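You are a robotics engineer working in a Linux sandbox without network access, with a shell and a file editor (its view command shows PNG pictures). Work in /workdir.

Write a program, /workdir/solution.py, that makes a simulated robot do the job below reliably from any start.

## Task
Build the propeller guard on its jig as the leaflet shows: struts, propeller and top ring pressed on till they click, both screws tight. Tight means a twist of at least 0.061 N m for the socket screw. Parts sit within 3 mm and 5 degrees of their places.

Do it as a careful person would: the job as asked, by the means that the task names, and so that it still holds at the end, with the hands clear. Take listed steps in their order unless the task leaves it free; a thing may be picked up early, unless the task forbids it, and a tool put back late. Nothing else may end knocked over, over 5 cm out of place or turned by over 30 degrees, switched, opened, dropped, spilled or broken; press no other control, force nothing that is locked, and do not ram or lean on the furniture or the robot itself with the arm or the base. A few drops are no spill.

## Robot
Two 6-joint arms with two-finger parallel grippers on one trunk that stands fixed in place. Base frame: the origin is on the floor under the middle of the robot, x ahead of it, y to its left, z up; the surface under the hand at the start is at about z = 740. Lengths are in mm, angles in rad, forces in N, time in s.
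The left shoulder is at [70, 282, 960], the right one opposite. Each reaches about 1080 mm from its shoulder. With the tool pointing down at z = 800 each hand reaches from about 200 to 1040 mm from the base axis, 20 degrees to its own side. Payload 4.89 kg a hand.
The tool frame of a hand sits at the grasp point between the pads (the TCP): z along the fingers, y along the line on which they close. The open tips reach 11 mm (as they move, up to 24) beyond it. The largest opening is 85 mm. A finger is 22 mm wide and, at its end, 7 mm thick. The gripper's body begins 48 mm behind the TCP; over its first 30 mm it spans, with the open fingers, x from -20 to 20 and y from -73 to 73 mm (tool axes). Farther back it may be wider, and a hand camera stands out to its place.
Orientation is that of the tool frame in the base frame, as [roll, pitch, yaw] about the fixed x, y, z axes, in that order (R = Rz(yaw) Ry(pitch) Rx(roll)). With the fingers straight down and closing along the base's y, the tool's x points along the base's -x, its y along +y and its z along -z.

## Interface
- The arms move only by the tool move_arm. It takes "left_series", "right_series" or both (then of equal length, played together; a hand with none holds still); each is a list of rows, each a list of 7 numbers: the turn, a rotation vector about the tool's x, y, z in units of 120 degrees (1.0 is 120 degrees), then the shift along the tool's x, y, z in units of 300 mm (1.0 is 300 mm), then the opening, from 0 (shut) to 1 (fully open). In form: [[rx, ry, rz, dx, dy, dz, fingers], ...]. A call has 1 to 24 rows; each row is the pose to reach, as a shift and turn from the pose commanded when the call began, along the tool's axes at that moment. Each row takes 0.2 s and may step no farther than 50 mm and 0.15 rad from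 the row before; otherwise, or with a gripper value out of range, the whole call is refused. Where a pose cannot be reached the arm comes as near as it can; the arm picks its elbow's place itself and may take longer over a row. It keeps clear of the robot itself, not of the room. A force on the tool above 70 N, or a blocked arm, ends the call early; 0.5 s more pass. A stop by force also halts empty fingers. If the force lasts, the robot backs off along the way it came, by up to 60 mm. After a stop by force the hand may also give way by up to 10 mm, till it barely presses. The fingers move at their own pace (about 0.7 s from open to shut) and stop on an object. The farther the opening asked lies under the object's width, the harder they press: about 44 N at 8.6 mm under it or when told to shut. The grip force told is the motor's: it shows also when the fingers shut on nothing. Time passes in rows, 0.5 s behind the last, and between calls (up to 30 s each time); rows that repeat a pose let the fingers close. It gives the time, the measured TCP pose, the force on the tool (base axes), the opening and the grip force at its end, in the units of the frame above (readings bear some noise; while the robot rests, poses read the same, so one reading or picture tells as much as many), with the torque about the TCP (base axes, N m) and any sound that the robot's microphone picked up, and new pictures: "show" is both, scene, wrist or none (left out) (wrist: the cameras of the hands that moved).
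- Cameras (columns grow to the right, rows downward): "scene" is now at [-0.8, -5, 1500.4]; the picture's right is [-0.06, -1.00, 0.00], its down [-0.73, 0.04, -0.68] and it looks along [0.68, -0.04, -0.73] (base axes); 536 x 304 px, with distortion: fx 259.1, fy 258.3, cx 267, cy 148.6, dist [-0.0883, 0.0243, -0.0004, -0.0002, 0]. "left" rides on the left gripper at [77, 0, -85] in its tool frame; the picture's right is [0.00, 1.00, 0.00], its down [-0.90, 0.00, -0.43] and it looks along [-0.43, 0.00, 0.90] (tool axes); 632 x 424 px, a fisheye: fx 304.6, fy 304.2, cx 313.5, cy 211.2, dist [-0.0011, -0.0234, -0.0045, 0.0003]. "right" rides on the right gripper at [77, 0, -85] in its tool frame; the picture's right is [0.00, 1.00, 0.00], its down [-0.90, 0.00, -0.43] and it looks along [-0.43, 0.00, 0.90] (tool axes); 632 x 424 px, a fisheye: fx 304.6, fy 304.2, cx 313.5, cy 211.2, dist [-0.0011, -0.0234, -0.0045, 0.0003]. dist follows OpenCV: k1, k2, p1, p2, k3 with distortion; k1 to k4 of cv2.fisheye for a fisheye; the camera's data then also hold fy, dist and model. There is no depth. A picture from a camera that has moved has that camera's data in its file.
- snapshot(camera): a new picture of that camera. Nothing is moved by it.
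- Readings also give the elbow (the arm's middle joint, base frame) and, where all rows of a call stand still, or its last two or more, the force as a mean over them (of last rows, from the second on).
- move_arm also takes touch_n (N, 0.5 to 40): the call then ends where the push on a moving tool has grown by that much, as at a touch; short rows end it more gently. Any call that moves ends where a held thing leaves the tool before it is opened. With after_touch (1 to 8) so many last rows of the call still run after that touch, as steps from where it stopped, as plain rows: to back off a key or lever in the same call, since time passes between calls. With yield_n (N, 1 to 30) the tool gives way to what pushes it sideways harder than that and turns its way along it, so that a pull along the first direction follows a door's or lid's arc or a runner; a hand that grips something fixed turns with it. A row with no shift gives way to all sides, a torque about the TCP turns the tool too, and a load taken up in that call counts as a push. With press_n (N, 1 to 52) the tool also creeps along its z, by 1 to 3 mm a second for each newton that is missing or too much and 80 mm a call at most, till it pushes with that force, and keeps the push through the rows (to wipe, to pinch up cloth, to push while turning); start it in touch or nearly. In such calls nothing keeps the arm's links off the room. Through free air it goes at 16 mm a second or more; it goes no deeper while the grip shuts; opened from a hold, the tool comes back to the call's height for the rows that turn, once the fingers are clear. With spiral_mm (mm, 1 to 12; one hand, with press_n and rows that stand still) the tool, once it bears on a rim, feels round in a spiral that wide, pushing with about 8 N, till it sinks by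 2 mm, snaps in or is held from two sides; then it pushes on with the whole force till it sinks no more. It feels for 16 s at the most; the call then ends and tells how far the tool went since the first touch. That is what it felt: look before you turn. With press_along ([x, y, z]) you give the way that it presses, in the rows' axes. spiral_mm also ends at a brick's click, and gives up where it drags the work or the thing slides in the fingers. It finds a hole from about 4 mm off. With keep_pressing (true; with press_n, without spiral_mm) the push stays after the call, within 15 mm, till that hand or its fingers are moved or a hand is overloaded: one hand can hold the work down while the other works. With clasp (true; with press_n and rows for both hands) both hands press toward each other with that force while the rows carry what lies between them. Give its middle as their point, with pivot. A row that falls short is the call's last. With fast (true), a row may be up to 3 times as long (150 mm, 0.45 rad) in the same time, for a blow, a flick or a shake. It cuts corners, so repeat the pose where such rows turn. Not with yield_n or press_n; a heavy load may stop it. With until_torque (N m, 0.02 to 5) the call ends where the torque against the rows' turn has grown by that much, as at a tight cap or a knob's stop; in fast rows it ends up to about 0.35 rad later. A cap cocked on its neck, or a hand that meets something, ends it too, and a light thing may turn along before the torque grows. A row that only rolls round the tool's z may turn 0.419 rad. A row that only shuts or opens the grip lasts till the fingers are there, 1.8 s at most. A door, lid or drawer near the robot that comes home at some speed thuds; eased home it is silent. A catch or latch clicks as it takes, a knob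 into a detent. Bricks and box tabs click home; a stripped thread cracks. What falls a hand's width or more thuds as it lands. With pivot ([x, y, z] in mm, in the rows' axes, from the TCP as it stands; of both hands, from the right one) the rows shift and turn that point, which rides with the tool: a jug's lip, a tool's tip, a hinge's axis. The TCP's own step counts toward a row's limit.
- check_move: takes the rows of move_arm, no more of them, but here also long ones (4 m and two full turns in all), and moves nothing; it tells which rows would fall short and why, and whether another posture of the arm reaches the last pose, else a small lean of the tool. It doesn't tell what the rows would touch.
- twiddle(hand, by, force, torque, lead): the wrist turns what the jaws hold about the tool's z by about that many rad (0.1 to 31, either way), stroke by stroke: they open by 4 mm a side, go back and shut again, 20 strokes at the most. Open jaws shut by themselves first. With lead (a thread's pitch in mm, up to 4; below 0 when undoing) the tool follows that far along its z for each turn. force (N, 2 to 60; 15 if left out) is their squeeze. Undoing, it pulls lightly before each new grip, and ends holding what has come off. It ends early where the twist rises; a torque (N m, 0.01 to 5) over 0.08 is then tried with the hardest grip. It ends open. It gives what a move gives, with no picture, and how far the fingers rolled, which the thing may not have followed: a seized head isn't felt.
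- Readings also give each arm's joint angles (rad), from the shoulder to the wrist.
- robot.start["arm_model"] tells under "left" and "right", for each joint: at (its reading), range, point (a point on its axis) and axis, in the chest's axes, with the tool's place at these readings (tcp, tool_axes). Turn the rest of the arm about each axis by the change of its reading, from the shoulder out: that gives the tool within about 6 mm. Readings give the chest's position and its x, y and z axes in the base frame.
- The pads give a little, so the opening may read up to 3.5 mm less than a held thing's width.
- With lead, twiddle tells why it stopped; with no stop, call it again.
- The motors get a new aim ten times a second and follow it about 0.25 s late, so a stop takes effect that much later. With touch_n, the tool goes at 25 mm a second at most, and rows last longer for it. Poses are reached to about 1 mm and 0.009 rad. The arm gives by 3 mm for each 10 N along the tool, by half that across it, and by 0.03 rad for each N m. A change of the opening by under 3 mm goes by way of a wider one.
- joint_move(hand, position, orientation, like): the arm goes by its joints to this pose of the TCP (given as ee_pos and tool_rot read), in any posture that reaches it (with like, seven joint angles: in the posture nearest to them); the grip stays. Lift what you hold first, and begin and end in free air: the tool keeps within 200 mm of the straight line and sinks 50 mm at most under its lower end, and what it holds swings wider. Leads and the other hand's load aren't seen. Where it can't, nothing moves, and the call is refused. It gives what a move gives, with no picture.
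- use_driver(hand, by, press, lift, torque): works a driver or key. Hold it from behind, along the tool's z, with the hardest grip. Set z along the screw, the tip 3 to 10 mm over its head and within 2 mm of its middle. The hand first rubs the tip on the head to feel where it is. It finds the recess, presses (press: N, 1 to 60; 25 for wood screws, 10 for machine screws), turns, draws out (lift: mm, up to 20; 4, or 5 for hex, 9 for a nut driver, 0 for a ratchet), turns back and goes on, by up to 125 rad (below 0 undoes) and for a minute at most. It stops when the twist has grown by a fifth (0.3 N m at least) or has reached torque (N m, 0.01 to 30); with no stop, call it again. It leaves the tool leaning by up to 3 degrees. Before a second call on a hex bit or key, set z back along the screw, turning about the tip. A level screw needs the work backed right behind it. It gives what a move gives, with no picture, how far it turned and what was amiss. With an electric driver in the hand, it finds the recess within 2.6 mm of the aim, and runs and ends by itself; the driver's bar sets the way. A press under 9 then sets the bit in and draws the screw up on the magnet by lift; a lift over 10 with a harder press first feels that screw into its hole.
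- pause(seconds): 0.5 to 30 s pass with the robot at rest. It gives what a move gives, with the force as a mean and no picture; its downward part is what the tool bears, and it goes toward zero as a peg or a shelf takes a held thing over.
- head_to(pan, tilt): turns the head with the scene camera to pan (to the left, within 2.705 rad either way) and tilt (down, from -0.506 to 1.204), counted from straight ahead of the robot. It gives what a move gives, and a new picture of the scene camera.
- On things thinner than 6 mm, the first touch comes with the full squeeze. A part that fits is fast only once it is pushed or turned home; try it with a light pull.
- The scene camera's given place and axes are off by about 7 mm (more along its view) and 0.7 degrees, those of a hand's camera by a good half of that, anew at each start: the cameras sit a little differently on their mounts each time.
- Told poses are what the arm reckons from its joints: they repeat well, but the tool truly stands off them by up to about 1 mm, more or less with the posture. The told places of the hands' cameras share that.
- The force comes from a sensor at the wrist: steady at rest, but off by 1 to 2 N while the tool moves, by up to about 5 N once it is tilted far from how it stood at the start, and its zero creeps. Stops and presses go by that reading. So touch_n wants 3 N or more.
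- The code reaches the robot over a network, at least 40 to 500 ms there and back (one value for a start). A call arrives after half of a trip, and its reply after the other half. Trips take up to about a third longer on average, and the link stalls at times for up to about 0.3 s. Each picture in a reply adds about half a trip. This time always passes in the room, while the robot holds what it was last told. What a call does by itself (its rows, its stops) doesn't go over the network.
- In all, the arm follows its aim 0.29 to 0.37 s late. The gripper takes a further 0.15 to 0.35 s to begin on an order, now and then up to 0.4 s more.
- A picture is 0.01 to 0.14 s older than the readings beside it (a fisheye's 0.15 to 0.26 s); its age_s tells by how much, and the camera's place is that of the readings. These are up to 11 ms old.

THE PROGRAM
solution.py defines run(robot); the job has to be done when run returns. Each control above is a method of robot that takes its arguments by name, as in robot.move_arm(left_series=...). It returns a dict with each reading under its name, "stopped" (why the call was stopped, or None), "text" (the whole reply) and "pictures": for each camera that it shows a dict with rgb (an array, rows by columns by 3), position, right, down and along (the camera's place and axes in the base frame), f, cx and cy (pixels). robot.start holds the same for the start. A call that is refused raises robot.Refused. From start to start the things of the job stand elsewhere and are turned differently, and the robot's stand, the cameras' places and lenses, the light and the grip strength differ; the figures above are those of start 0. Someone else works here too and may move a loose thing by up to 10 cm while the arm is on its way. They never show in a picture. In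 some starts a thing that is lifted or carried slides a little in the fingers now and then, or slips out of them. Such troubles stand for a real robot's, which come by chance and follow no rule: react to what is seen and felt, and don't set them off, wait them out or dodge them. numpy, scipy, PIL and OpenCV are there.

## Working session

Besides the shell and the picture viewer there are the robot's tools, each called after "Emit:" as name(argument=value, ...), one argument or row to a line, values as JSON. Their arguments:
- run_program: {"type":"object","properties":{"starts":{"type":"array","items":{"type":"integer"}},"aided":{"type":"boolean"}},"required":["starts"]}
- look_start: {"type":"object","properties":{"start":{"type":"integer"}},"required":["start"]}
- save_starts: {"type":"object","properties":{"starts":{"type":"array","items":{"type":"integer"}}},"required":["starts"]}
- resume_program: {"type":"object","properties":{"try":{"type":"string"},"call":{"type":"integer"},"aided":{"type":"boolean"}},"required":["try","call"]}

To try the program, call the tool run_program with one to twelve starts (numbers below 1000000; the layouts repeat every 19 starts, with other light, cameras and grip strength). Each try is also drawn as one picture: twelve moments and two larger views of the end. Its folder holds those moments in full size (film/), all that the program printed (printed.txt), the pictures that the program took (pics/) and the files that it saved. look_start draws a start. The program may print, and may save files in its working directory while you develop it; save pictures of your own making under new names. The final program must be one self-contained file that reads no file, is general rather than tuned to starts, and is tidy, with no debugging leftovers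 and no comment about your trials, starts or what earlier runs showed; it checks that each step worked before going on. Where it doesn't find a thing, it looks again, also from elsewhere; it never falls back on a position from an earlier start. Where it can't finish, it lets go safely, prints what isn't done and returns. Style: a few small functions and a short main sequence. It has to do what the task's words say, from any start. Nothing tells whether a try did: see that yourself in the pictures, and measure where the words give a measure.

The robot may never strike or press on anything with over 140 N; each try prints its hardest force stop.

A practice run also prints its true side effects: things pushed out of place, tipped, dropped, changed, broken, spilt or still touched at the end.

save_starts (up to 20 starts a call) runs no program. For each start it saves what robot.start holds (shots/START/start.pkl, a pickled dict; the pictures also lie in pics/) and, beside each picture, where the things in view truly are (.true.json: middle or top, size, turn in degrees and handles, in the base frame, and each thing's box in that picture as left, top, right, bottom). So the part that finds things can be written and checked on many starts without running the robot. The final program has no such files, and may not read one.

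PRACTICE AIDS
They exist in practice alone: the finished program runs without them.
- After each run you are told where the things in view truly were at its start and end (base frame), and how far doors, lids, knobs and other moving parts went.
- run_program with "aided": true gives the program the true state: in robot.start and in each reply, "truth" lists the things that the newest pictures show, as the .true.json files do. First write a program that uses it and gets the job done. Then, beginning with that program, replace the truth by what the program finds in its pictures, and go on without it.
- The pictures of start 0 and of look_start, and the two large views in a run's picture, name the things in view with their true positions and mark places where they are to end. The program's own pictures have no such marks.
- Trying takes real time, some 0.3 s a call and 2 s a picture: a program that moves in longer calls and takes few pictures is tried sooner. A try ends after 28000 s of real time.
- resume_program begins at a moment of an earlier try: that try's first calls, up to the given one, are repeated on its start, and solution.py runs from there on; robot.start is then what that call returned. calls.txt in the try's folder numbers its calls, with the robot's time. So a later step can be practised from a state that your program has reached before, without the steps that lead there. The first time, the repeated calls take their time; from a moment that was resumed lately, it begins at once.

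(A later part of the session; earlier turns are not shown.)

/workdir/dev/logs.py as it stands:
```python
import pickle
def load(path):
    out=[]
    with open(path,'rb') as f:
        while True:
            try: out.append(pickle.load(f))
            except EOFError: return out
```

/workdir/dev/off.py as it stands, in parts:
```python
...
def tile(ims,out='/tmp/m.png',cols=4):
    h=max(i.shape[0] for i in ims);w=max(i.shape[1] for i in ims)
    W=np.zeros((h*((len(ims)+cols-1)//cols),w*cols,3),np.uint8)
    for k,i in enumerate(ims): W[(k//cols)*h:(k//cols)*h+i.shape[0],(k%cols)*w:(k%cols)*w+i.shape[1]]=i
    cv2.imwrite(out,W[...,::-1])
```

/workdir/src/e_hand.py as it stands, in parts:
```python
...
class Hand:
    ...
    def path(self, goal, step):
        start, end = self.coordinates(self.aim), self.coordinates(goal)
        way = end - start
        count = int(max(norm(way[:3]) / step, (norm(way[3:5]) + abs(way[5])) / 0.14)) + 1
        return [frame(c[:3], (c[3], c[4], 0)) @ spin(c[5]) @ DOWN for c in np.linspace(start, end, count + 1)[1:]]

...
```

```bash
cd /workdir && cat src/a_geometry.py src/b_parts.py
```

```text
"""Builds the propeller guard on its jig. Lengths are in mm; poses are 4 x 4 matrices in the base frame."""
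from dataclasses import dataclass, field
from itertools import product

import cv2
import numpy as np
from numpy.linalg import inv, norm
from scipy.optimize import least_squares
from scipy.spatial.transform import Rotation

TABLE = 740.0
DOWN = np.diag([-1.0, 1.0, -1.0, 1.0])


class Trouble(Exception):
    """A step did not work out."""


# ---------------------------------------------------------------- poses and shapes

def frame(place=(0, 0, 0), turn=(0, 0, 0)):
    pose = np.eye(4)
    pose[:3, :3] = Rotation.from_rotvec(turn).as_matrix()
    pose[:3, 3] = place
    return pose


def shift(x=0.0, y=0.0, z=0.0):
    return frame((x, y, z))


def spin(angle):
    return frame(turn=(0, 0, angle))


def turn_of(pose):
    return Rotation.from_matrix(pose[:3, :3]).as_rotvec()


def tilt_of(pose):
    return np.arccos(np.clip(pose[2, 2], -1, 1))


def apply(pose, points):
    return np.asarray(points) @ pose[:3, :3].T + pose[:3, 3]


def circle(radius, z, count, x=0.0, y=0.0):
    angles = np.arange(count) * 2 * np.pi / count
    return np.c_[x + radius * np.cos(angles), y + radius * np.sin(angles), np.full(count, z)]


def rod(radius, z0, z1, x=0.0, y=0.0, top=None):
    return np.r_[circle(radius, z0, 24, x, y), circle(top or radius, z1, 24, x, y)]


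def box(x0, x1, y0, y1, z0, z1):
    return np.array(list(product((x0, x1), (y0, y1), (z0, z1))), float)


def hoop(thickness):
    """A flat guard ring, as convex pieces."""
    rims = np.stack([circle(r, z, 60) for r in (94, 108) for z in (0, thickness)], 1)
    return list(np.concatenate([rims, np.roll(rims, 1, 0)], 1))


# ---------------------------------------------------------------- the parts and the hand

ANY, GREEN, DARK, PALE, WARM, TEAL = range(6)
HOLES = circle(101, 0, 6)[:, :2]


def fingertip(opening):
    """How far the fingertips reach beyond the TCP."""
    return np.interp(opening, (20, 40, 72, 85), (24, 22, 15, 11))


def hand_boxes(shut, opened):
    """The room that the gripper takes in the tool frame while its opening lies between these two."""
    tip, near, far = fingertip(shut), shut / 2, opened / 2
    finger = [(11, far + 7, tip - 6, tip), (11, far + 12, tip - 38, tip - 6), (20, far + 22, tip - 45, tip - 38),
              (20, min(far + 34, 75), tip - 60, tip - 45), (20, 74, -49, min(tip - 60, -40))]
    boxes = [box(-x, x, side * near, side * y, z0, z1) for x, y, z0, z1 in finger for side in (1, -1)]
    return boxes + [box(-20, 20, -74, 74, -90, -48)]


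@dataclass(eq=False)
class Grasp:
    """A pinch at a point of a part, `inset` behind the fingertips and `aside` from the middle of the pads."""
    point: tuple
    width: float
    inset: float
    turn: float = 0.0
    lean: float = 0.0
    aside: float = 0.0
    cost: float = 0.0

    def __post_init__(self):
        self.opening = min(self.width + 12, 85)
        self.tool = (shift(*self.point) @ spin(np.radians(self.turn)) @ frame(turn=(0, np.radians(self.lean), 0))
                     @ DOWN @ shift(-self.aside, 0, self.inset - fingertip(self.width)))


@dataclass(eq=False)
class Part:
    """`pieces` are convex. `marks` are points with the colour that shows there. `rests` are the ways in which
    it stands or lies over the table, the usual one first. It looks the same after 1 / `turns` of a turn.
    It may be let go `drop` over its seat."""
    name: str
    pieces: list
    marks: list
    grasps: list = field(default_factory=list)
    rests: list = field(default_factory=lambda: [np.eye(4)])
    turns: int = 1
    drop: float = 1.5
    clicks: bool = False
    dark: bool = True

    def __post_init__(self):
        self.corners = np.concatenate(self.pieces)
        self.middle = (self.corners.min(0) + self.corners.max(0)) / 2
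        self.radius = norm(self.corners - self.middle, axis=1).max()

    def at(self, pose):
        return [apply(pose, piece) for piece in self.pieces]


def lying(height, middle, lean=90.0):
    """Rest of a part on its side, with the point `middle` of its axis at this height."""
    return frame((0, 0, height), (np.radians(lean), 0, 0)) @ shift(z=-middle)


def axis(z0, z1, count):
    return np.linspace((0, 0, z0), (0, 0, z1), count)


def sleeve(radius, z0, z1, count):
    return np.concatenate([circle(radius, z, 8) for z in np.linspace(z0, z1, count)])


def spokes(xs, ys, z):
    return np.array([(x, y, z) for x in xs for y in ys], float)


def blades():
    stations = ((9, 5.3), (18, 6.6), (30, 9.4), (45, 9.8), (60, 8.6), (75, 6.5), (85, 3.7), (89, 0.9))
    cuts = [[(r, half * np.cos(0.4 - r / 318), 5 + half * np.sin(0.4 - r / 318) + skin)
             for half in (-chord, chord) for skin in (-0.6, 0.6)] for r, chord in stations]
    return [np.array(a + b) * (side, side, 1) for a, b in zip(cuts, cuts[1:]) for side in (1, -1)]


def handle():
    corner = np.concatenate([circle(3.5 * np.cos(a), 3.5 * np.sin(a), 8) for a in np.linspace(-1.57, 1.57, 5)])
    return np.concatenate([corner + point for point in box(-26.5, 26.5, -4.5, 4.5, 90.5, 99.5)])


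BAND = hoop(2.5) + [rod(9.5, 0, 2.5, x, y) for x, y in HOLES]
BESIDE_BAND = np.r_[circle(86, 1, 18), circle(117, 1, 18)]
LOWER_RING = Part(
    "lower ring", BAND + [rod(8, 0, 11.7, x, y) for x, y in HOLES],
    [(DARK, circle(101, 1, 24)), (WARM, np.r_[circle(84, 0, 18), circle(40, 0, 6)]), (GREEN, circle(128, -8, 18))],
    rests=[shift(z=8.5)], turns=72)
STRUT = Part(
    "strut", [rod(4, 0, 8), rod(6.5, 8, 39), rod(4.5, 39, 101), rod(3, 101, 108), rod(3, 108, 110, top=2)],
    [(ANY, axis(12, 56, 5)), (ANY, axis(64, 104, 5)), (GREEN, sleeve(15, 50, 100, 3)), (GREEN, axis(119, 127, 2))],
    [Grasp((0, 0, 70), 9, 14, lean=lean, cost=abs(lean) / 15) for lean in (0, 15, -15)]
    + [Grasp((0, 0, 55), 9, 3.3, lean=-45, aside=-7.7, cost=5)],
    rests=[shift(z=7), lying(6.5, 55)], turns=24, clicks=True)
MIDDLE_RING = Part(
    "middle ring", BAND + [box(-96, 96, -6, 6, 0, 2.5), box(-11, 11, -96, 96, 0, 2.5), box(-36, 36, -20, 20, 0, 15),
                           box(-12, 12, -107, -95, 0, 14.5)],
    [(DARK, circle(101, 1, 24)), (GREEN, BESIDE_BAND), (DARK, spokes((-28, 28), (-13, 13), 12)),
     (DARK, np.r_[spokes((-80, -60, 60, 80), (0,), 1), spokes((-7, 7), (-75, -45, 45, 75), 1)]),
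     (GREEN, np.r_[spokes((-75, 75), (-13, 13), 1), spokes((-19, 19), (-70, 70), 1)])],
    [Grasp((0, 0, 9), 72, 4.3, turn=turn, lean=lean, cost=abs(lean) / 10)
     for turn in (90, 270) for lean in (0, 8, -8, 16, -16)], dark=True)
TUBE = Part(
    "tube", [rod(8, -85, 65), rod(12, 65, 85)],
    [(DARK, axis(-78, 58, 10)), (WARM, axis(69, 81, 3)), (GREEN, sleeve(22, -60, 60, 3))],
    [Grasp((0, 0, z), 16, inset, lean=side * (90 + lean), cost=abs(lean) / 10 + (z < 0) + 2 * (inset < 5))
     for z in (15, -15) for inset in (6.5, 3.5) for side in (1, -1) for lean in (0, 15, -15)],
    rests=[lying(10, 0, 88.5), lying(20, 0)], turns=36)
CLAMP = Part(
    "motor clamp", [box(-36, 36, -20, 20, 0, 12), rod(17.4, 12, 33), rod(2.5, 33, 42.5)],
    [(ANY, spokes((-31, -22, 22, 31), (-15, 15), 10)), (TEAL, circle(15, 28, 12)),
     (GREEN, np.r_[spokes((-44, 44), (-12, 12), 4), spokes((-26, 26), (-28, 28), 4)])],
    [Grasp((0, 0, 23), 34.8, 8.5 - abs(lean) / 6, turn=turn, lean=lean, cost=abs(lean) / 10)
     for turn in (0, 45, 90, 135) for lean in (0, 15, -15)]
    + [Grasp((0, 0, 25), 34.8, 3.5, turn=turn, lean=-45, aside=-4, cost=5) for turn in (90, 270)],
    rests=[np.eye(4), lying(19.5, 12, 97)], turns=2, dark=False)
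SCREW = Part(
    "screw", [rod(2.5, 0, 16), rod(4.25, 16, 21)],
    [(ANY, axis(3, 19, 5)), (GREEN, sleeve(11, 4, 20, 2)), (GREEN, np.r_[axis(28, 32, 2), sleeve(18, 10, 10, 1)])],
    [Grasp((0, 0, 18.5), 8.5, 11.5 - abs(lean) / 5, lean=lean, aside=aside, cost=abs(lean) / 8)
     for aside in (3.5, -3.5) for lean in (0, 12, -12)]
    + [Grasp((0, 0, 18.5), 8.5, 2.1, lean=-45, aside=-8.9, cost=5)],
    rests=[np.eye(4), lying(3.5, 10.5, 84)], turns=24, drop=7.5, dark=False)
PROPELLER = Part(
    "propeller", [rod(10, 0, 13.2), rod(10, 13.2, 17.2, top=4.8)] + blades(),
    [(PALE, spokes((-75, -55, -35, 0), (0,), 7)), (PALE, spokes((0, 35, 55, 75), (0,), 7)),
     (GREEN, np.r_[spokes((-70, -45, 45, 70), (-17, 17), 5), spokes((-100, 100), (0,), 5)])],
    [Grasp((0, 0, 7), 20, inset, cost=5 - inset) for inset in (5, 2)],
    rests=[np.eye(4)] + [frame((0, 0, 12), (roll, 0, 0)) @ shift(z=-7) for roll in (-0.45, 0.45)],
    turns=2, clicks=True, dark=False)
TOP_RING = Part(
    "top ring", BAND + [rod(7.9, 0, 13, x, y) for x, y in HOLES],
    [(DARK, circle(101, 1, 24)[np.arange(24) % 4 > 0]), (WARM, circle(101, 10, 6)), (GREEN, BESIDE_BAND)],
    [Grasp((101, 0, 8.5), 15.8, 4.7, turn=turn) for turn in (90, 270)], turns=6, drop=4.0)
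KEY = Part(
    "hex key", [rod(2.15, 0, 88), handle()],
    [(WARM, spokes((-24, -12, 0, 12, 24), (0,), 95)), (ANY, axis(60, 80, 3)), (GREEN, spokes((-20, 20), (-16, 16), 72))],
    [Grasp((0, 0, 95), 16, 24)]
    + [Grasp((0, 0, 95), 60, 4.2, turn=90, lean=-45, aside=-6.8, cost=5)],
    rests=[shift(z=5), lying(8, 95, 86.5)], turns=2, drop=3.0, dark=False)
```

```bash
cd /workdir && cat src/c_sight.py
```

```text
# ---------------------------------------------------------------- pictures

def ramp(values, low, high):
    return np.clip((values - low) / (high - low), 0, 1)


def colour_classes(rgb):
    """How much each pixel belongs to each class, judged against the green of the table in the same picture."""
    red, green, blue = np.log(cv2.GaussianBlur(rgb.astype(np.float32), (0, 0), 0.8) + 8).transpose(2, 0, 1)
    hues = np.dstack([red - green, blue - green, green])
    bright = hues[green > np.log(60)]
    table = np.median(bright[bright[:, :2].sum(1) < np.percentile(bright[:, :2].sum(1), 15)], 0)
    table = np.median(bright[norm(bright[:, :2] - table[:2], axis=1) < 0.06], 0)
    red, blue, light = (hues - table).transpose(2, 0, 1)
    thing, warm = ramp(np.hypot(red, blue), 0.045, 0.12), ramp(red - blue, 0.2, 0.35)
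    dark = ramp(-light, 0.3, 0.55)
    plain = thing * (1 - warm)
    return np.dstack([thing, 1 - thing, plain * dark, plain * (1 - dark), warm, ramp(-red, 0.03, 0.15)])


def camera_pose(picture):
    pose = shift(*picture["position"])
    pose[:3, :3] = Rotation.from_matrix(np.c_[picture["right"], picture["down"], picture["along"]]).as_matrix()
    return pose


class View:
    """A picture with its camera. `blind` marks the pixels that show only the fingers or the rim of the lens."""

    def __init__(self, picture, hand=None):
        self.fisheye, self.distortion = picture["model"] == "fisheye", np.array(picture["dist"])
        self.focal, self.centre = np.array([picture["f"], picture["fy"]]), np.array([picture["cx"], picture["cy"]])
        self.image = cv2.GaussianBlur(picture["rgb"].astype(np.float32), (0, 0), 0.7)
        self.colours = colour_classes(picture["rgb"])
        self.blind = np.zeros(self.image.shape[:2], np.uint8)
        self.pose = hand.pose @ hand.mount if hand else camera_pose(picture)
        if hand:
            self.tool = hand.pose
            self.blind = self.cover([apply(hand.pose, b) for b in hand_boxes(hand.width, hand.width)])[::2, ::2].copy()
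            self.blind[norm(np.indices(self.blind.shape)[::-1].transpose(1, 2, 0) - self.centre, axis=2) > 305] = 1

    def pixels(self, local):
        """Pixels of points given in the camera's frame."""
        radius = np.hypot(local[:, 0], local[:, 1]) + 1e-9
        angle = np.minimum(np.arctan2(radius, local[:, 2]), 1.4)
        ray, terms = (angle, self.distortion) if self.fisheye else (np.tan(angle), self.distortion[:2])
        return local[:, :2] * (ray * np.polyval([*terms[::-1], 1], ray * ray) / radius)[:, None] * self.focal + self.centre

    def project(self, points):
        return self.pixels(apply(inv(self.pose), points))

    def index(self, pixels):
        """Rows and columns of these pixels, and which of them show the scene."""
        exact = np.rint(pixels).astype(int)
        column, row = np.clip(exact, 3, np.array(self.blind.shape[::-1]) - 4).T
        return row, column, (column == exact[:, 0]) & (row == exact[:, 1]) & (self.blind[row, column] == 0)

    def contours(self, pieces):
        """Points along the contour of each convex piece, a few pixels apart."""
        to_camera = inv(self.pose)
        for piece in pieces:
            local = apply(to_camera, piece)
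            if local[:, 2].min() > 3:
                hull = cv2.convexHull((300 * local[:, :2] / local[:, 2:]).astype(np.float32), returnPoints=False)[:, 0]
                corners, pixels = piece[hull], self.pixels(local[hull])
                counts = np.maximum(norm(np.roll(pixels, -1, 0) - pixels, axis=1) // 4, 1).astype(int)
                steps = np.repeat((np.roll(corners, -1, 0) - corners) / counts[:, None], counts, 0)
                yield corners[0] + np.cumsum(steps, 0)

    def cover(self, pieces):
        """Mask of the pieces, at twice the size of the picture."""
        mask = np.zeros(np.array(self.blind.shape) * 2, np.uint8)
        for contour in self.contours(pieces):
            cv2.fillPoly(mask, [np.rint(self.project(contour) * 16 + 4).astype(np.int32)], 1, shift=3)
        return mask

    def outline(self, pieces, clutter):
        """Points on the free silhouette of the pieces, with their pixels and outward normals."""
        contours = list(self.contours(pieces)) or [np.zeros((2, 3))]
        starts, ends = np.concatenate(contours), np.concatenate([np.roll(c, -1, 0) for c in contours])
        points, along = (starts + ends) / 2, self.project(ends) - self.project(starts)
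        pixels, lengths = self.project(points), norm(along, axis=1)
        normals = along[:, ::-1] * (1, -1) / (lengths[:, None] + 1e-9)
        mask, keep = self.cover(pieces) | clutter, np.diff(np.cumsum(np.minimum(lengths, 2)) // 2, prepend=0) > 0
        for distance in (1.2, 2.5):
            keep &= self.index(pixels + distance * normals)[2]
            column, row = np.clip(np.rint(2 * (pixels + distance * normals) + 0.5).astype(int), 0,
                                  np.array(mask.shape[::-1]) - 1).T
            keep &= mask[row, column] == 0
        return points[keep], pixels[keep], normals[keep]

    def edges(self, pixels, normals, reach, dark):
        """How far along each normal the strongest near edge lies, and whether there is one."""
        steps = np.arange(-reach - 1, reach + 1.01, 0.5)
        spots = (pixels[:, None] + normals[:, None] * steps[:, None]).astype(np.float32)
        profile = cv2.remap(self.image, spots[..., 0], spots[..., 1], cv2.INTER_LINEAR, borderMode=cv2.BORDER_REPLICATE)
        slope, steps = profile[:, 2:] - profile[:, :-2], steps[2:-2]
        slope = slope @ (0.6, 0.6, 0.3) if dark else norm(slope, axis=2) + 2 * np.abs(slope @ (-0.5, 1, -0.5))
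        before, here, after = slope[:, :-2], slope[:, 1:-1], slope[:, 2:]
        strength = np.where((here >= before) & (here >= after) & (here > 4), here * np.exp(-(steps / reach) ** 2 / 2), 0)
        best = np.arange(len(pixels)), strength.argmax(1)
        fine = (before - after)[best] / np.minimum((before - 2 * here + after)[best], -1e-6)
        return steps[best[1]] + 0.25 * np.clip(fine, -1, 1), strength[best] > 0


def fit_edges(part, views, poses, spread, reaches, others=()):
    """Finds the parameters for which the part's silhouette lies on edges in the views. `poses(x)` gives the pose of
    the part and of each camera. Returns the parameters and, for each view, the share of the silhouette that fits."""
    x, clutter = np.zeros(len(spread)), [view.cover(others) for view in views]
    for reach in reaches:
        pose, cameras = poses(x)
        matches, counts = [], []
        for view, camera, mask in zip(views, cameras, clutter):
            view.pose = camera
            points, pixels, normals = view.outline(part.at(pose), mask)
            offsets, found = view.edges(pixels, normals, reach, part.dark) if len(points) else ([], np.zeros(0, bool))
            matches.append((apply(inv(pose), points[found]), (pixels + normals * np.c_[offsets])[found], normals[found]))
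            counts.append(max(len(points), 12))

        def misfits(x):
            pose, cameras = poses(x)
            return [((view.pixels(apply(inv(camera) @ pose, points)) - pixels) * normals).sum(1)
                    for view, camera, (points, pixels, normals) in zip(views, cameras, matches)]

        for _ in range(4):
            misfit = np.concatenate(misfits(x))
            slopes = np.stack([np.concatenate(misfits(x + 1e-3 * step)) - misfit for step in np.diag(spread)], 1) / 1e-3
            weighted = slopes.T / (1 + (misfit / max(reach / 5, 0.5)) ** 2)
            x = x - spread * np.linalg.solve(weighted @ slopes + np.eye(len(x)), weighted @ misfit + x / spread)
    return x, [np.sum(np.abs(misfit) < 0.8) / count for misfit, count in zip(misfits(x), counts)]


def refine(part, pose, views, spread, reaches=(6, 4, 3, 2), pivot=None, others=()):
    """The pose near this one that fits the views best. `spread` is its doubt in shift and turn about the pivot."""
    pivot = shift(*apply(pose, part.middle)) if pivot is None else pivot
    cameras, local = [view.pose for view in views], inv(pivot) @ pose
    x, shares = fit_edges(part, views, lambda x: (pivot @ frame(x[:3], x[3:]) @ local, cameras),
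                          np.array(spread, float), reaches, others)
    return pivot @ frame(x[:3], x[3:]) @ local, min(shares)


def colours_at(views, points):
    """Colour classes at these points, as a mean over the views in which the nearer ones count more."""
    total, weights = np.zeros((len(points), 6), np.float32), np.full(len(points), 1e-3, np.float32)
    for view in views:
        local = apply(inv(view.pose), points).astype(np.float32)
        row, column, seen = view.index(view.pixels(local))
        weight = seen * (1e5 / (local * local).sum(1)) ** 2
        total += view.colours[row, column] * weight[:, None]
        weights += weight
    return total / weights[:, None]


def likeness(part, pose, views):
    """How well the colours in the views agree with the part at this pose, from 0 to 1."""
    means = [colours_at(views, apply(pose, points))[:, colour].mean() for colour, points in part.marks]
    return np.prod(means) ** (1 / len(means))


class Area:
    """A rectangle of the table as several views show it, in which parts can be searched for."""

    def __init__(self, views, low, high, cell=2.0):
        self.views, self.cell, self.layers = views, cell, {}
        self.grid = np.stack(np.meshgrid(*[np.arange(a, b, cell) for a, b in zip(low, high)], indexing="ij"), 2)

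    def layer(self, height):
        level = round(height / 4) * 4
        if level not in self.layers:
            flat = self.grid.reshape(-1, 2)
            colours = colours_at(self.views, np.c_[flat, np.full(len(flat), TABLE + level)])
            self.layers[level] = np.ascontiguousarray(colours.T).reshape(6, *self.grid.shape[:2])
        return self.layers[level]

    def scores(self, part, pose):
        """Likeness of the part, turned and raised as in this pose, over each cell."""
        rows, columns = self.grid.shape[:2]
        score = np.ones((rows, columns), np.float32)
        for colour, points in part.marks:
            total = np.zeros_like(score)
            for x, y, z in apply(pose, points):
                i, j = round(x / self.cell), round(y / self.cell)
                if abs(i) < rows and abs(j) < columns:
                    total[max(-i, 0):rows - max(i, 0), max(-j, 0):columns - max(j, 0)] += \
                        self.layer(z)[colour, max(i, 0):rows + min(i, 0), max(j, 0):columns + min(j, 0)]
            score *= total / len(points)
        return score ** (1 / len(part.marks))

    def search(self, part, rests, count=1):
        """The likeliest places of the part: for each one, its likeness and the poses worth a closer fit."""
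        poses = []
        for rest in rests:
            span = 2 * np.pi / (part.turns if tilt_of(rest) < 1 else 1)
            steps = 1 if span < 0.3 else int(span * part.radius / (2.5 * self.cell)) + 1
            poses.append([spin(yaw) @ rest for yaw in np.arange(steps) * span / steps])
        best, which = np.zeros((2, len(rests), *self.grid.shape[:2]), np.float32)
        for r, turned in enumerate(poses):
            for k, pose in enumerate(turned):
                score = self.scores(part, pose)
                which[r][score > best[r]] = k
                np.maximum(best[r], score, out=best[r])
        for _ in range(count):
            top, spot = best.max(), self.grid[np.unravel_index(best.argmax(), best.shape)[1:]]
            near = norm(self.grid - spot, axis=2) < 25
            cells = [np.unravel_index((scores * near).argmax(), near.shape) for scores in best]
            yield top, [shift(*self.grid[cell], TABLE) @ poses[r][int(which[r][cell])]
                        for r, cell in enumerate(cells) if best[r][cell] >= 0.85 * top]
            best[:, near] = 0
```

```bash
cd /workdir && cat src/e_hand.py src/y_debug.py dev/build.py dev/off.py; cat solution.py | tail -60
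```

```text
# ---------------------------------------------------------------- arms

class Hand:
    """One arm with its gripper and camera. `aim` is the pose last commanded, `pose` the one measured."""

    def __init__(self, robot, name):
        self.robot, self.name, self.side = robot, name, 1 if name == "left" else -1
        self.shoulder = np.array([60.0, 420.0 * self.side, 960.0])
        self.opening, self.sounds = 85.0, ""
        self.read(robot.start)
        self.aim = self.pose
        self.mount = inv(self.pose) @ camera_pose(robot.start["pictures"][name])

    def read(self, reply):
        self.reply = reply
        self.pose = shift(*reply[self.name + "_ee_pos"])
        self.pose[:3, :3] = Rotation.from_euler("xyz", reply[self.name + "_tool_rot"]).as_matrix()
        self.force = np.array(reply[self.name + "_wrist_force"])
        self.width = reply[self.name + "_gripper_width"]
        self.sounds += "".join(line for line in reply.get("text", "").splitlines() if line.startswith("heard"))

    def posture(self, pose):
        """Heading of the arm, stretch from shoulder to wrist, and twist of the last joint at this pose."""
        wrist = apply(pose, (0, 0, -242)) - self.shoulder
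        heading = np.arctan2(wrist[1], wrist[0]) + self.side * np.arcsin(134 / max(norm(wrist[:2]), 135))
        across = np.array([-np.sin(heading), np.cos(heading), 0])
        link = np.cross(across, pose[:3, 2])
        link /= norm(link)
        joint = wrist + 100 * link
        return heading, norm(joint - across * (joint @ across)), np.arctan2(-link @ pose[:3, 1], link @ pose[:3, 0])

    def reaches(self, pose):
        _, stretch, twist = self.posture(pose)
        return 280 < stretch < 806 and abs(twist) < 2.85

    def within_reach(self, pose):
        """The pose, drawn toward the shoulder as far as needed."""
        back = (self.shoulder - pose[:3, 3]) * (1, 1, 0)
        while self.posture(pose)[1] > 795:
            pose = shift(*back * 5 / norm(back)) @ pose
        return pose

    def upright(self, place, twist=0.0):
        """The pose at this place with the fingers straight down and the last joint at this twist."""
        place = self.within_reach(shift(*place) @ DOWN)
        return place @ spin(twist - self.posture(place)[2])

    def coordinates(self, pose):
        """Place, lean and yaw of a pose; the yaw is counted within the range of the last joint."""
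        axis = np.cross((0, 0, -1), pose[:3, 2])
        lean = axis * np.arccos(np.clip(-pose[2, 2], -1, 1)) / max(norm(axis), 1e-9)
        heading, _, twist = self.posture(pose)
        yaw = turn_of(frame(turn=-lean) @ pose @ DOWN)[2]
        return np.r_[pose[:3, 3], lean[:2], yaw + 2 * np.pi * round((heading - twist - yaw) / (2 * np.pi))]

    def path(self, goal, step):
        start, end = self.coordinates(self.aim), self.coordinates(goal)
        way = end - start
        count = int(max(norm(way[:3]) / step, (norm(way[3:5]) + abs(way[5])) / 0.14)) + 1
        return [frame(c[:3], (c[3], c[4], 0)) @ spin(c[5]) @ DOWN for c in np.linspace(start, end, count + 1)[1:]]

    def play(self, poses, show=None, **options):
        """Runs through the poses. True if the touch or twist asked for ended the move."""
        while poses:
            batch, poses = poses[:22], poses[22:]
            steps = [inv(self.aim) @ pose for pose in batch]
            rows = [[*turn_of(s) * 1.5 / np.pi, *s[:3, 3] / 300, min(self.opening / 85, 1.0)] for s in steps]
            if show and not poses:
                options["show"] = show
            self.read(self.robot.move_arm(**{self.name + "_series": rows}, **options))
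            self.aim, stopped = batch[-1], self.reply["stopped"]
            if stopped:
                self.aim = self.pose
                if "as was asked" in stopped:
                    return True
                raise Trouble(stopped)
        return False

    def go(self, goal, step=45.0, hold=0, **options):
        return self.play(self.path(goal, step) + [goal] * hold, **options)

    def rise(self, height, **options):
        self.go(shift(z=max(0.0, height - self.aim[2, 3])) @ self.aim, **options)

    def fingers(self, opening):
        self.opening = opening
        self.play([self.aim] * 5)

    def settle(self, goal, **options):
        """Moves through free air, comes to rest and trims the dead reckoning by the measured pose."""
        self.go(goal, hold=3, **options)
        error = inv(self.aim) @ self.pose
        gain = 1.0 if norm(error[:3, 3]) > 1.5 or norm(turn_of(error)) > 0.015 else 0.3
        self.aim = self.aim @ frame(gain * error[:3, 3], gain * turn_of(error))

    def look(self, goal):
        self.settle(goal, show="wrist")
        log_view(self)  #dbg
        return View(self.reply["pictures"][self.name], self)

    def park(self):
        self.rise(980)
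        self.go(self.upright((470, 570 * self.side, 1050)))


import pickle, time  #dbg
np.set_printoptions(precision=2, suppress=True, linewidth=200)  #dbg
LOG, TAG = [], [""]  #dbg
def log_view(hand):  #dbg
    d = dict(hand.reply["pictures"][hand.name], pose=hand.pose, mount=hand.mount, side=hand.name, width=hand.width, tag=TAG[0], truth=hand.reply.get("truth"), time=hand.reply["time"], joints=hand.reply[hand.name + "_joint angles"])  #dbg
    LOG.append(1)  #dbg
    with open("log.pkl", "ab") as f: pickle.dump(d, f)  #dbg
import glob,sys
def source(final=False, skip=()):
    s=''.join(open(f).read() for f in sorted(glob.glob('/workdir/src/*.py')) if not any(k in f for k in skip))
    if final: s=''.join(l for l in s.splitlines(True) if not l.rstrip().endswith('#dbg')).rstrip()+'\n'
    return s
if __name__=='__main__':
    open('/workdir/solution.py','w').write(source('final' in sys.argv))
import sys,os; sys.path.insert(0,'/workdir/dev')
from build import source
from logs import load
from types import SimpleNamespace as NS
open('/tmp/sol_mod.py','w').write(source()); sys.path.insert(0,'/tmp')
from sol_mod import *
def mkview(d,mount=None):
    v=View(d,NS(pose=d['pose'],mount=d['mount'] if mount is None else mount,width=d['width'])); v.d=d; return v
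def overlay(view,pieces,size=400,gamma=0.8,others=(),pad=15):
    P,uv,nr=view.outline(pieces,view.cover(others))
    allp=view.project(np.concatenate(pieces)); h,w=view.blind.shape
    x0,y0=np.clip(allp.min(0)-pad,0,[w-20,h-20]).astype(int); x1,y1=np.clip(allp.max(0)+pad,20,[w,h]).astype(int)
    im=(255*(view.d['rgb'][y0:y1,x0:x1]/255.)**gamma).astype(np.uint8); sc=size/max(im.shape[:2])
    im=cv2.resize(im,None,fx=sc,fy=sc,interpolation=cv2.INTER_CUBIC)
    for u in uv: cv2.circle(im,tuple(np.round(((u-[x0,y0]+0.5)*sc-0.5)*8).astype(int)),7,(255,0,0),-1,cv2.LINE_AA,3)
    return im
def tile(ims,out='/tmp/m.png',cols=4):
    h=max(i.shape[0] for i in ims);w=max(i.shape[1] for i in ims)
    W=np.zeros((h*((len(ims)+cols-1)//cols),w*cols,3),np.uint8)
    for k,i in enumerate(ims): W[(k//cols)*h:(k//cols)*h+i.shape[0],(k%cols)*w:(k%cols)*w+i.shape[1]]=i
    cv2.imwrite(out,W[...,::-1])
            self.read(self.robot.move_arm(**{self.name + "_series": rows}, **options))
            self.aim, stopped = batch[-1], self.reply["stopped"]
            if stopped:
                self.aim = self.pose
                if "as was asked" in stopped:
                    return True
                raise Trouble(stopped)
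        return False

    def go(self, goal, step=45.0, hold=0, **options):
        return self.play(self.path(goal, step) + [goal] * hold, **options)

    def rise(self, height, **options):
        self.go(shift(z=max(0.0, height - self.aim[2, 3])) @ self.aim, **options)

    def fingers(self, opening):
        self.opening = opening
        self.play([self.aim] * 5)

    def settle(self, goal, **options):
        """Moves through free air, comes to rest and trims the dead reckoning by the measured pose."""
        self.go(goal, hold=3, **options)
        error = inv(self.aim) @ self.pose
        gain = 1.0 if norm(error[:3, 3]) > 1.5 or norm(turn_of(error)) > 0.015 else 0.3
        self.aim = self.aim @ frame(gain * error[:3, 3], gain * turn_of(error))

    def look(self, goal):
        self.settle(goal, show="wrist")
        log_view(self)  #dbg
        return View(self.reply["pictures"][self.name], self)

    def park(self):
        self.rise(980)
        self.go(self.upright((470, 570 * self.side, 1050)))


import pickle, time  #dbg
np.set_printoptions(precision=2, suppress=True, linewidth=200)  #dbg
LOG, TAG = [], [""]  #dbg
def log_view(hand):  #dbg
    d = dict(hand.reply["pictures"][hand.name], pose=hand.pose, mount=hand.mount, side=hand.name, width=hand.width, tag=TAG[0], truth=hand.reply.get("truth"), time=hand.reply["time"], joints=hand.reply[hand.name + "_joint angles"])  #dbg
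    LOG.append(1)  #dbg
    with open("log.pkl", "ab") as f: pickle.dump(d, f)  #dbg

class View:
    def __init__(s,*a): pass
def run(robot):
    hands=[Hand(robot,'left'),Hand(robot,'right')]
    for h in hands: h.park()
    o=robot.snapshot(camera='scene'); pickle.dump(dict(o['pictures']['scene'],truth=o.get('truth')),open('scene.pkl','wb'))
    c=[t for t in o['truth'] if 'lower' in t['name']][0]['centre']
    x,y=c[0]+5,c[1]-4
    for h in hands:
        TAG[0]='survey'
        for dx,dy in ((-170,430),(30,430),(30,280),(-170,280),(-170,130),(30,130)):
            T=h.within_reach(shift(x+dx,y+dy*h.side,1000)@DOWN); h.look(T)
        TAG[0]='cal'
        for tw,z in ((-2.7,900),(-1.4,940),(0,880),(1.4,900),(2.7,940)):
            T=h.upright((x,y,z),tw); h.look(T)
        h.park()
```

View /workdir/start0/pics/000_scene.png

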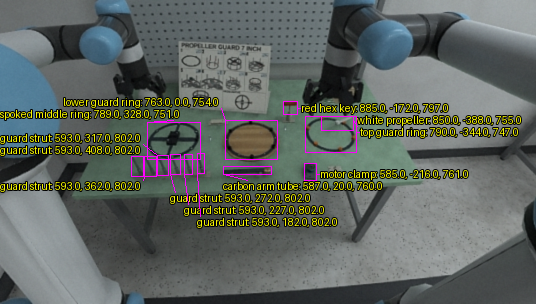

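```bash
cd /workdir && ls runs shots | head -80; cat dev/logs.py; cat dev/cal2.py; python - <<'E'
import sys; sys.path.insert(0,'dev')
from logs import load
L=load('runs/018_start16/log.pkl')
print(len(L))
for t in L[0]['truth']: print(t)
E
```

```text
runs:
002_start0
003_start0
004_start0
005_start0
006_start0
007_start0
008_start0
009_start0
010_start0
011_start0
012_start0
013_start0
014_start0
015_start0
016_start0
018_start16
019_start0
019_start1
019_start11
019_start12
019_start15
019_start17
019_start18
019_start2
019_start3
019_start5
019_start7
019_start8

shots:
0
1
10
11
111
12
13
130
14
149
15
16
168
17
18
187
19
2
206
21
3
35
4
5
54
6
7
73
8
9
92
import pickle
def load(path):
    out=[]
    with open(path,'rb') as f:
        while True:
            try: out.append(pickle.load(f))
            except EOFError: return out
import sys; sys.path.insert(0,'/workdir/dev')
from vis import *
import pickle
np.set_printoptions(precision=2,suppress=True,linewidth=170)
L=pickle.load(open('/workdir/runs/004_start0/log.pkl','rb'))
def lower(g):
    r0,r1,t,R,rs,h=g
    return hoop(r0,r1,0,t)+[rod(rs,0,h,R*np.cos(a),R*np.sin(a)) for a in np.arange(6)*np.pi/3]
right=('cal_right','clamp','tube2','prop','key','peg')
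for side in ('left','right'):
    names=[n for n in L if n.startswith(right)==(side=='right')]
    vs=[View(L[n]) for n in names]
    A=np.concatenate([np.c_[v.told[:3,:3],np.eye(3)] for v in vs]); b=np.concatenate([v.told[:3,3]-L[n]['p'] for n,v in zip(names,vs)])
    x=np.linalg.lstsq(A,b,rcond=None)[0]; print(side,x,'rms',(A@x-b).std())
    Rm=Rot.from_matrix([L[n]['R'].T@v.told[:3,:3] for n,v in zip(names,vs)]).mean(); print(np.round(Rm.as_matrix(),4).tolist(), Rm.apply(x[:3]))
    for n,e in list(zip(names,(b-A@x).reshape(-1,3)+x[3:]))[8::2]: print('  ',n,L[n]['p'],e)
    names=[n for n in L if n.startswith('cal_'+side)]
    views=[View(L[n]) for n in names]
    g0=[93.8,108,2,100.2,8.7,11.4]
    base=[]
    for n,v in zip(names,views):
        T=v.told.copy(); T[:3,3]=L[n]['p']+T[:3,:3]@x[:3]; base.append(T)
    def build(x): return lower(g0), frame(x[:3],x[3:6]), [b@frame(x[6:9],x[9:12]) for b in base]
    x=fit(build,[763,0,748,0,0,0]+[0]*6,views,reaches=(14,10,6,4,2,2),pol=(.6,.6,.3)); print(x[:3],x[3:6]*1000,x[6:9],x[9:]*1000)
22
{'name': 'spoked middle ring', 'centre': [775.0, 234.0, 751.0], 'size': [215.0, 220.0, 22.0], 'yaw': 121.0, 'tilt': 0, 'foot_top_z': [740.0, 762.0]}
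{'name': 'carbon arm tube', 'centre': [533.0, -142.0, 750.0], 'size': [170.0, 24.0, 24.0], 'yaw': -88.0, 'tilt': 2, 'foot_top_z': [736.0, 765.0]}
{'name': 'motor clamp', 'centre': [572.0, -587.0, 761.0], 'size': [40.0, 72.0, 43.0], 'yaw': -16.0, 'tilt': 0, 'foot_top_z': [740.0, 783.0]}
{'name': 'guard strut', 'centre': [593.0, 258.0, 802.0], 'size': [13.0, 13.0, 110.0], 'yaw': -90.0, 'tilt': 0, 'foot_top_z': [747.0, 857.0]}
{'name': 'guard strut', 'centre': [593.0, 213.0, 802.0], 'size': [13.0, 13.0, 110.0], 'yaw': -90.0, 'tilt': 0, 'foot_top_z': [747.0, 857.0]}
{'name': 'guard strut', 'centre': [593.0, 168.0, 802.0], 'size': [13.0, 13.0, 110.0], 'yaw': -90.0, 'tilt': 0, 'foot_top_z': [747.0, 857.0]}
{'name': 'guard strut', 'centre': [593.0, 123.0, 802.0], 'size': [13.0, 13.0, 110.0], 'yaw': -90.0, 'tilt': 0, 'foot_top_z': [747.0, 857.0]}
{'name': 'guard strut', 'centre': [593.0, 78.0, 802.0], 'size': [13.0, 13.0, 110.0], 'yaw': -90.0, 'tilt': 0, 'foot_top_z': [747.0, 857.0]}
{'name': 'guard strut', 'centre': [593.0, 33.0, 802.0], 'size': [13.0, 13.0, 110.0], 'yaw': -90.0, 'tilt': 0, 'foot_top_z': [747.0, 857.0]}
{'name': 'socket screw', 'centre': [719.0, 44.0, 750.0], 'size': [8.0, 8.0, 21.0], 'yaw': 61.0, 'tilt': 0, 'foot_top_z': [740.0, 761.0]}
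{'name': 'white propeller', 'centre': [740.0, -328.0, 754.0], 'size': [178.0, 20.0, 17.0], 'yaw': -164.0, 'tilt': 5, 'foot_top_z': [738.0, 770.0]}
{'name': 'top guard ring', 'centre': [746.0, -396.0, 747.0], 'size': [215.0, 220.0, 14.0], 'yaw': -87.0, 'tilt': 0, 'foot_top_z': [740.0, 753.0]}
```

```bash
cd /workdir && cat > dev/t1.py <<'E'
from off import *
import time
L=load('/workdir/runs/018_start16/log.pkl')
tile([cv2.resize(d['rgb'],None,fx=0.75,fy=0.75) for d in L[:11]],cols=3)
E
cd dev && python t1.py
```

```text
(no output)
```

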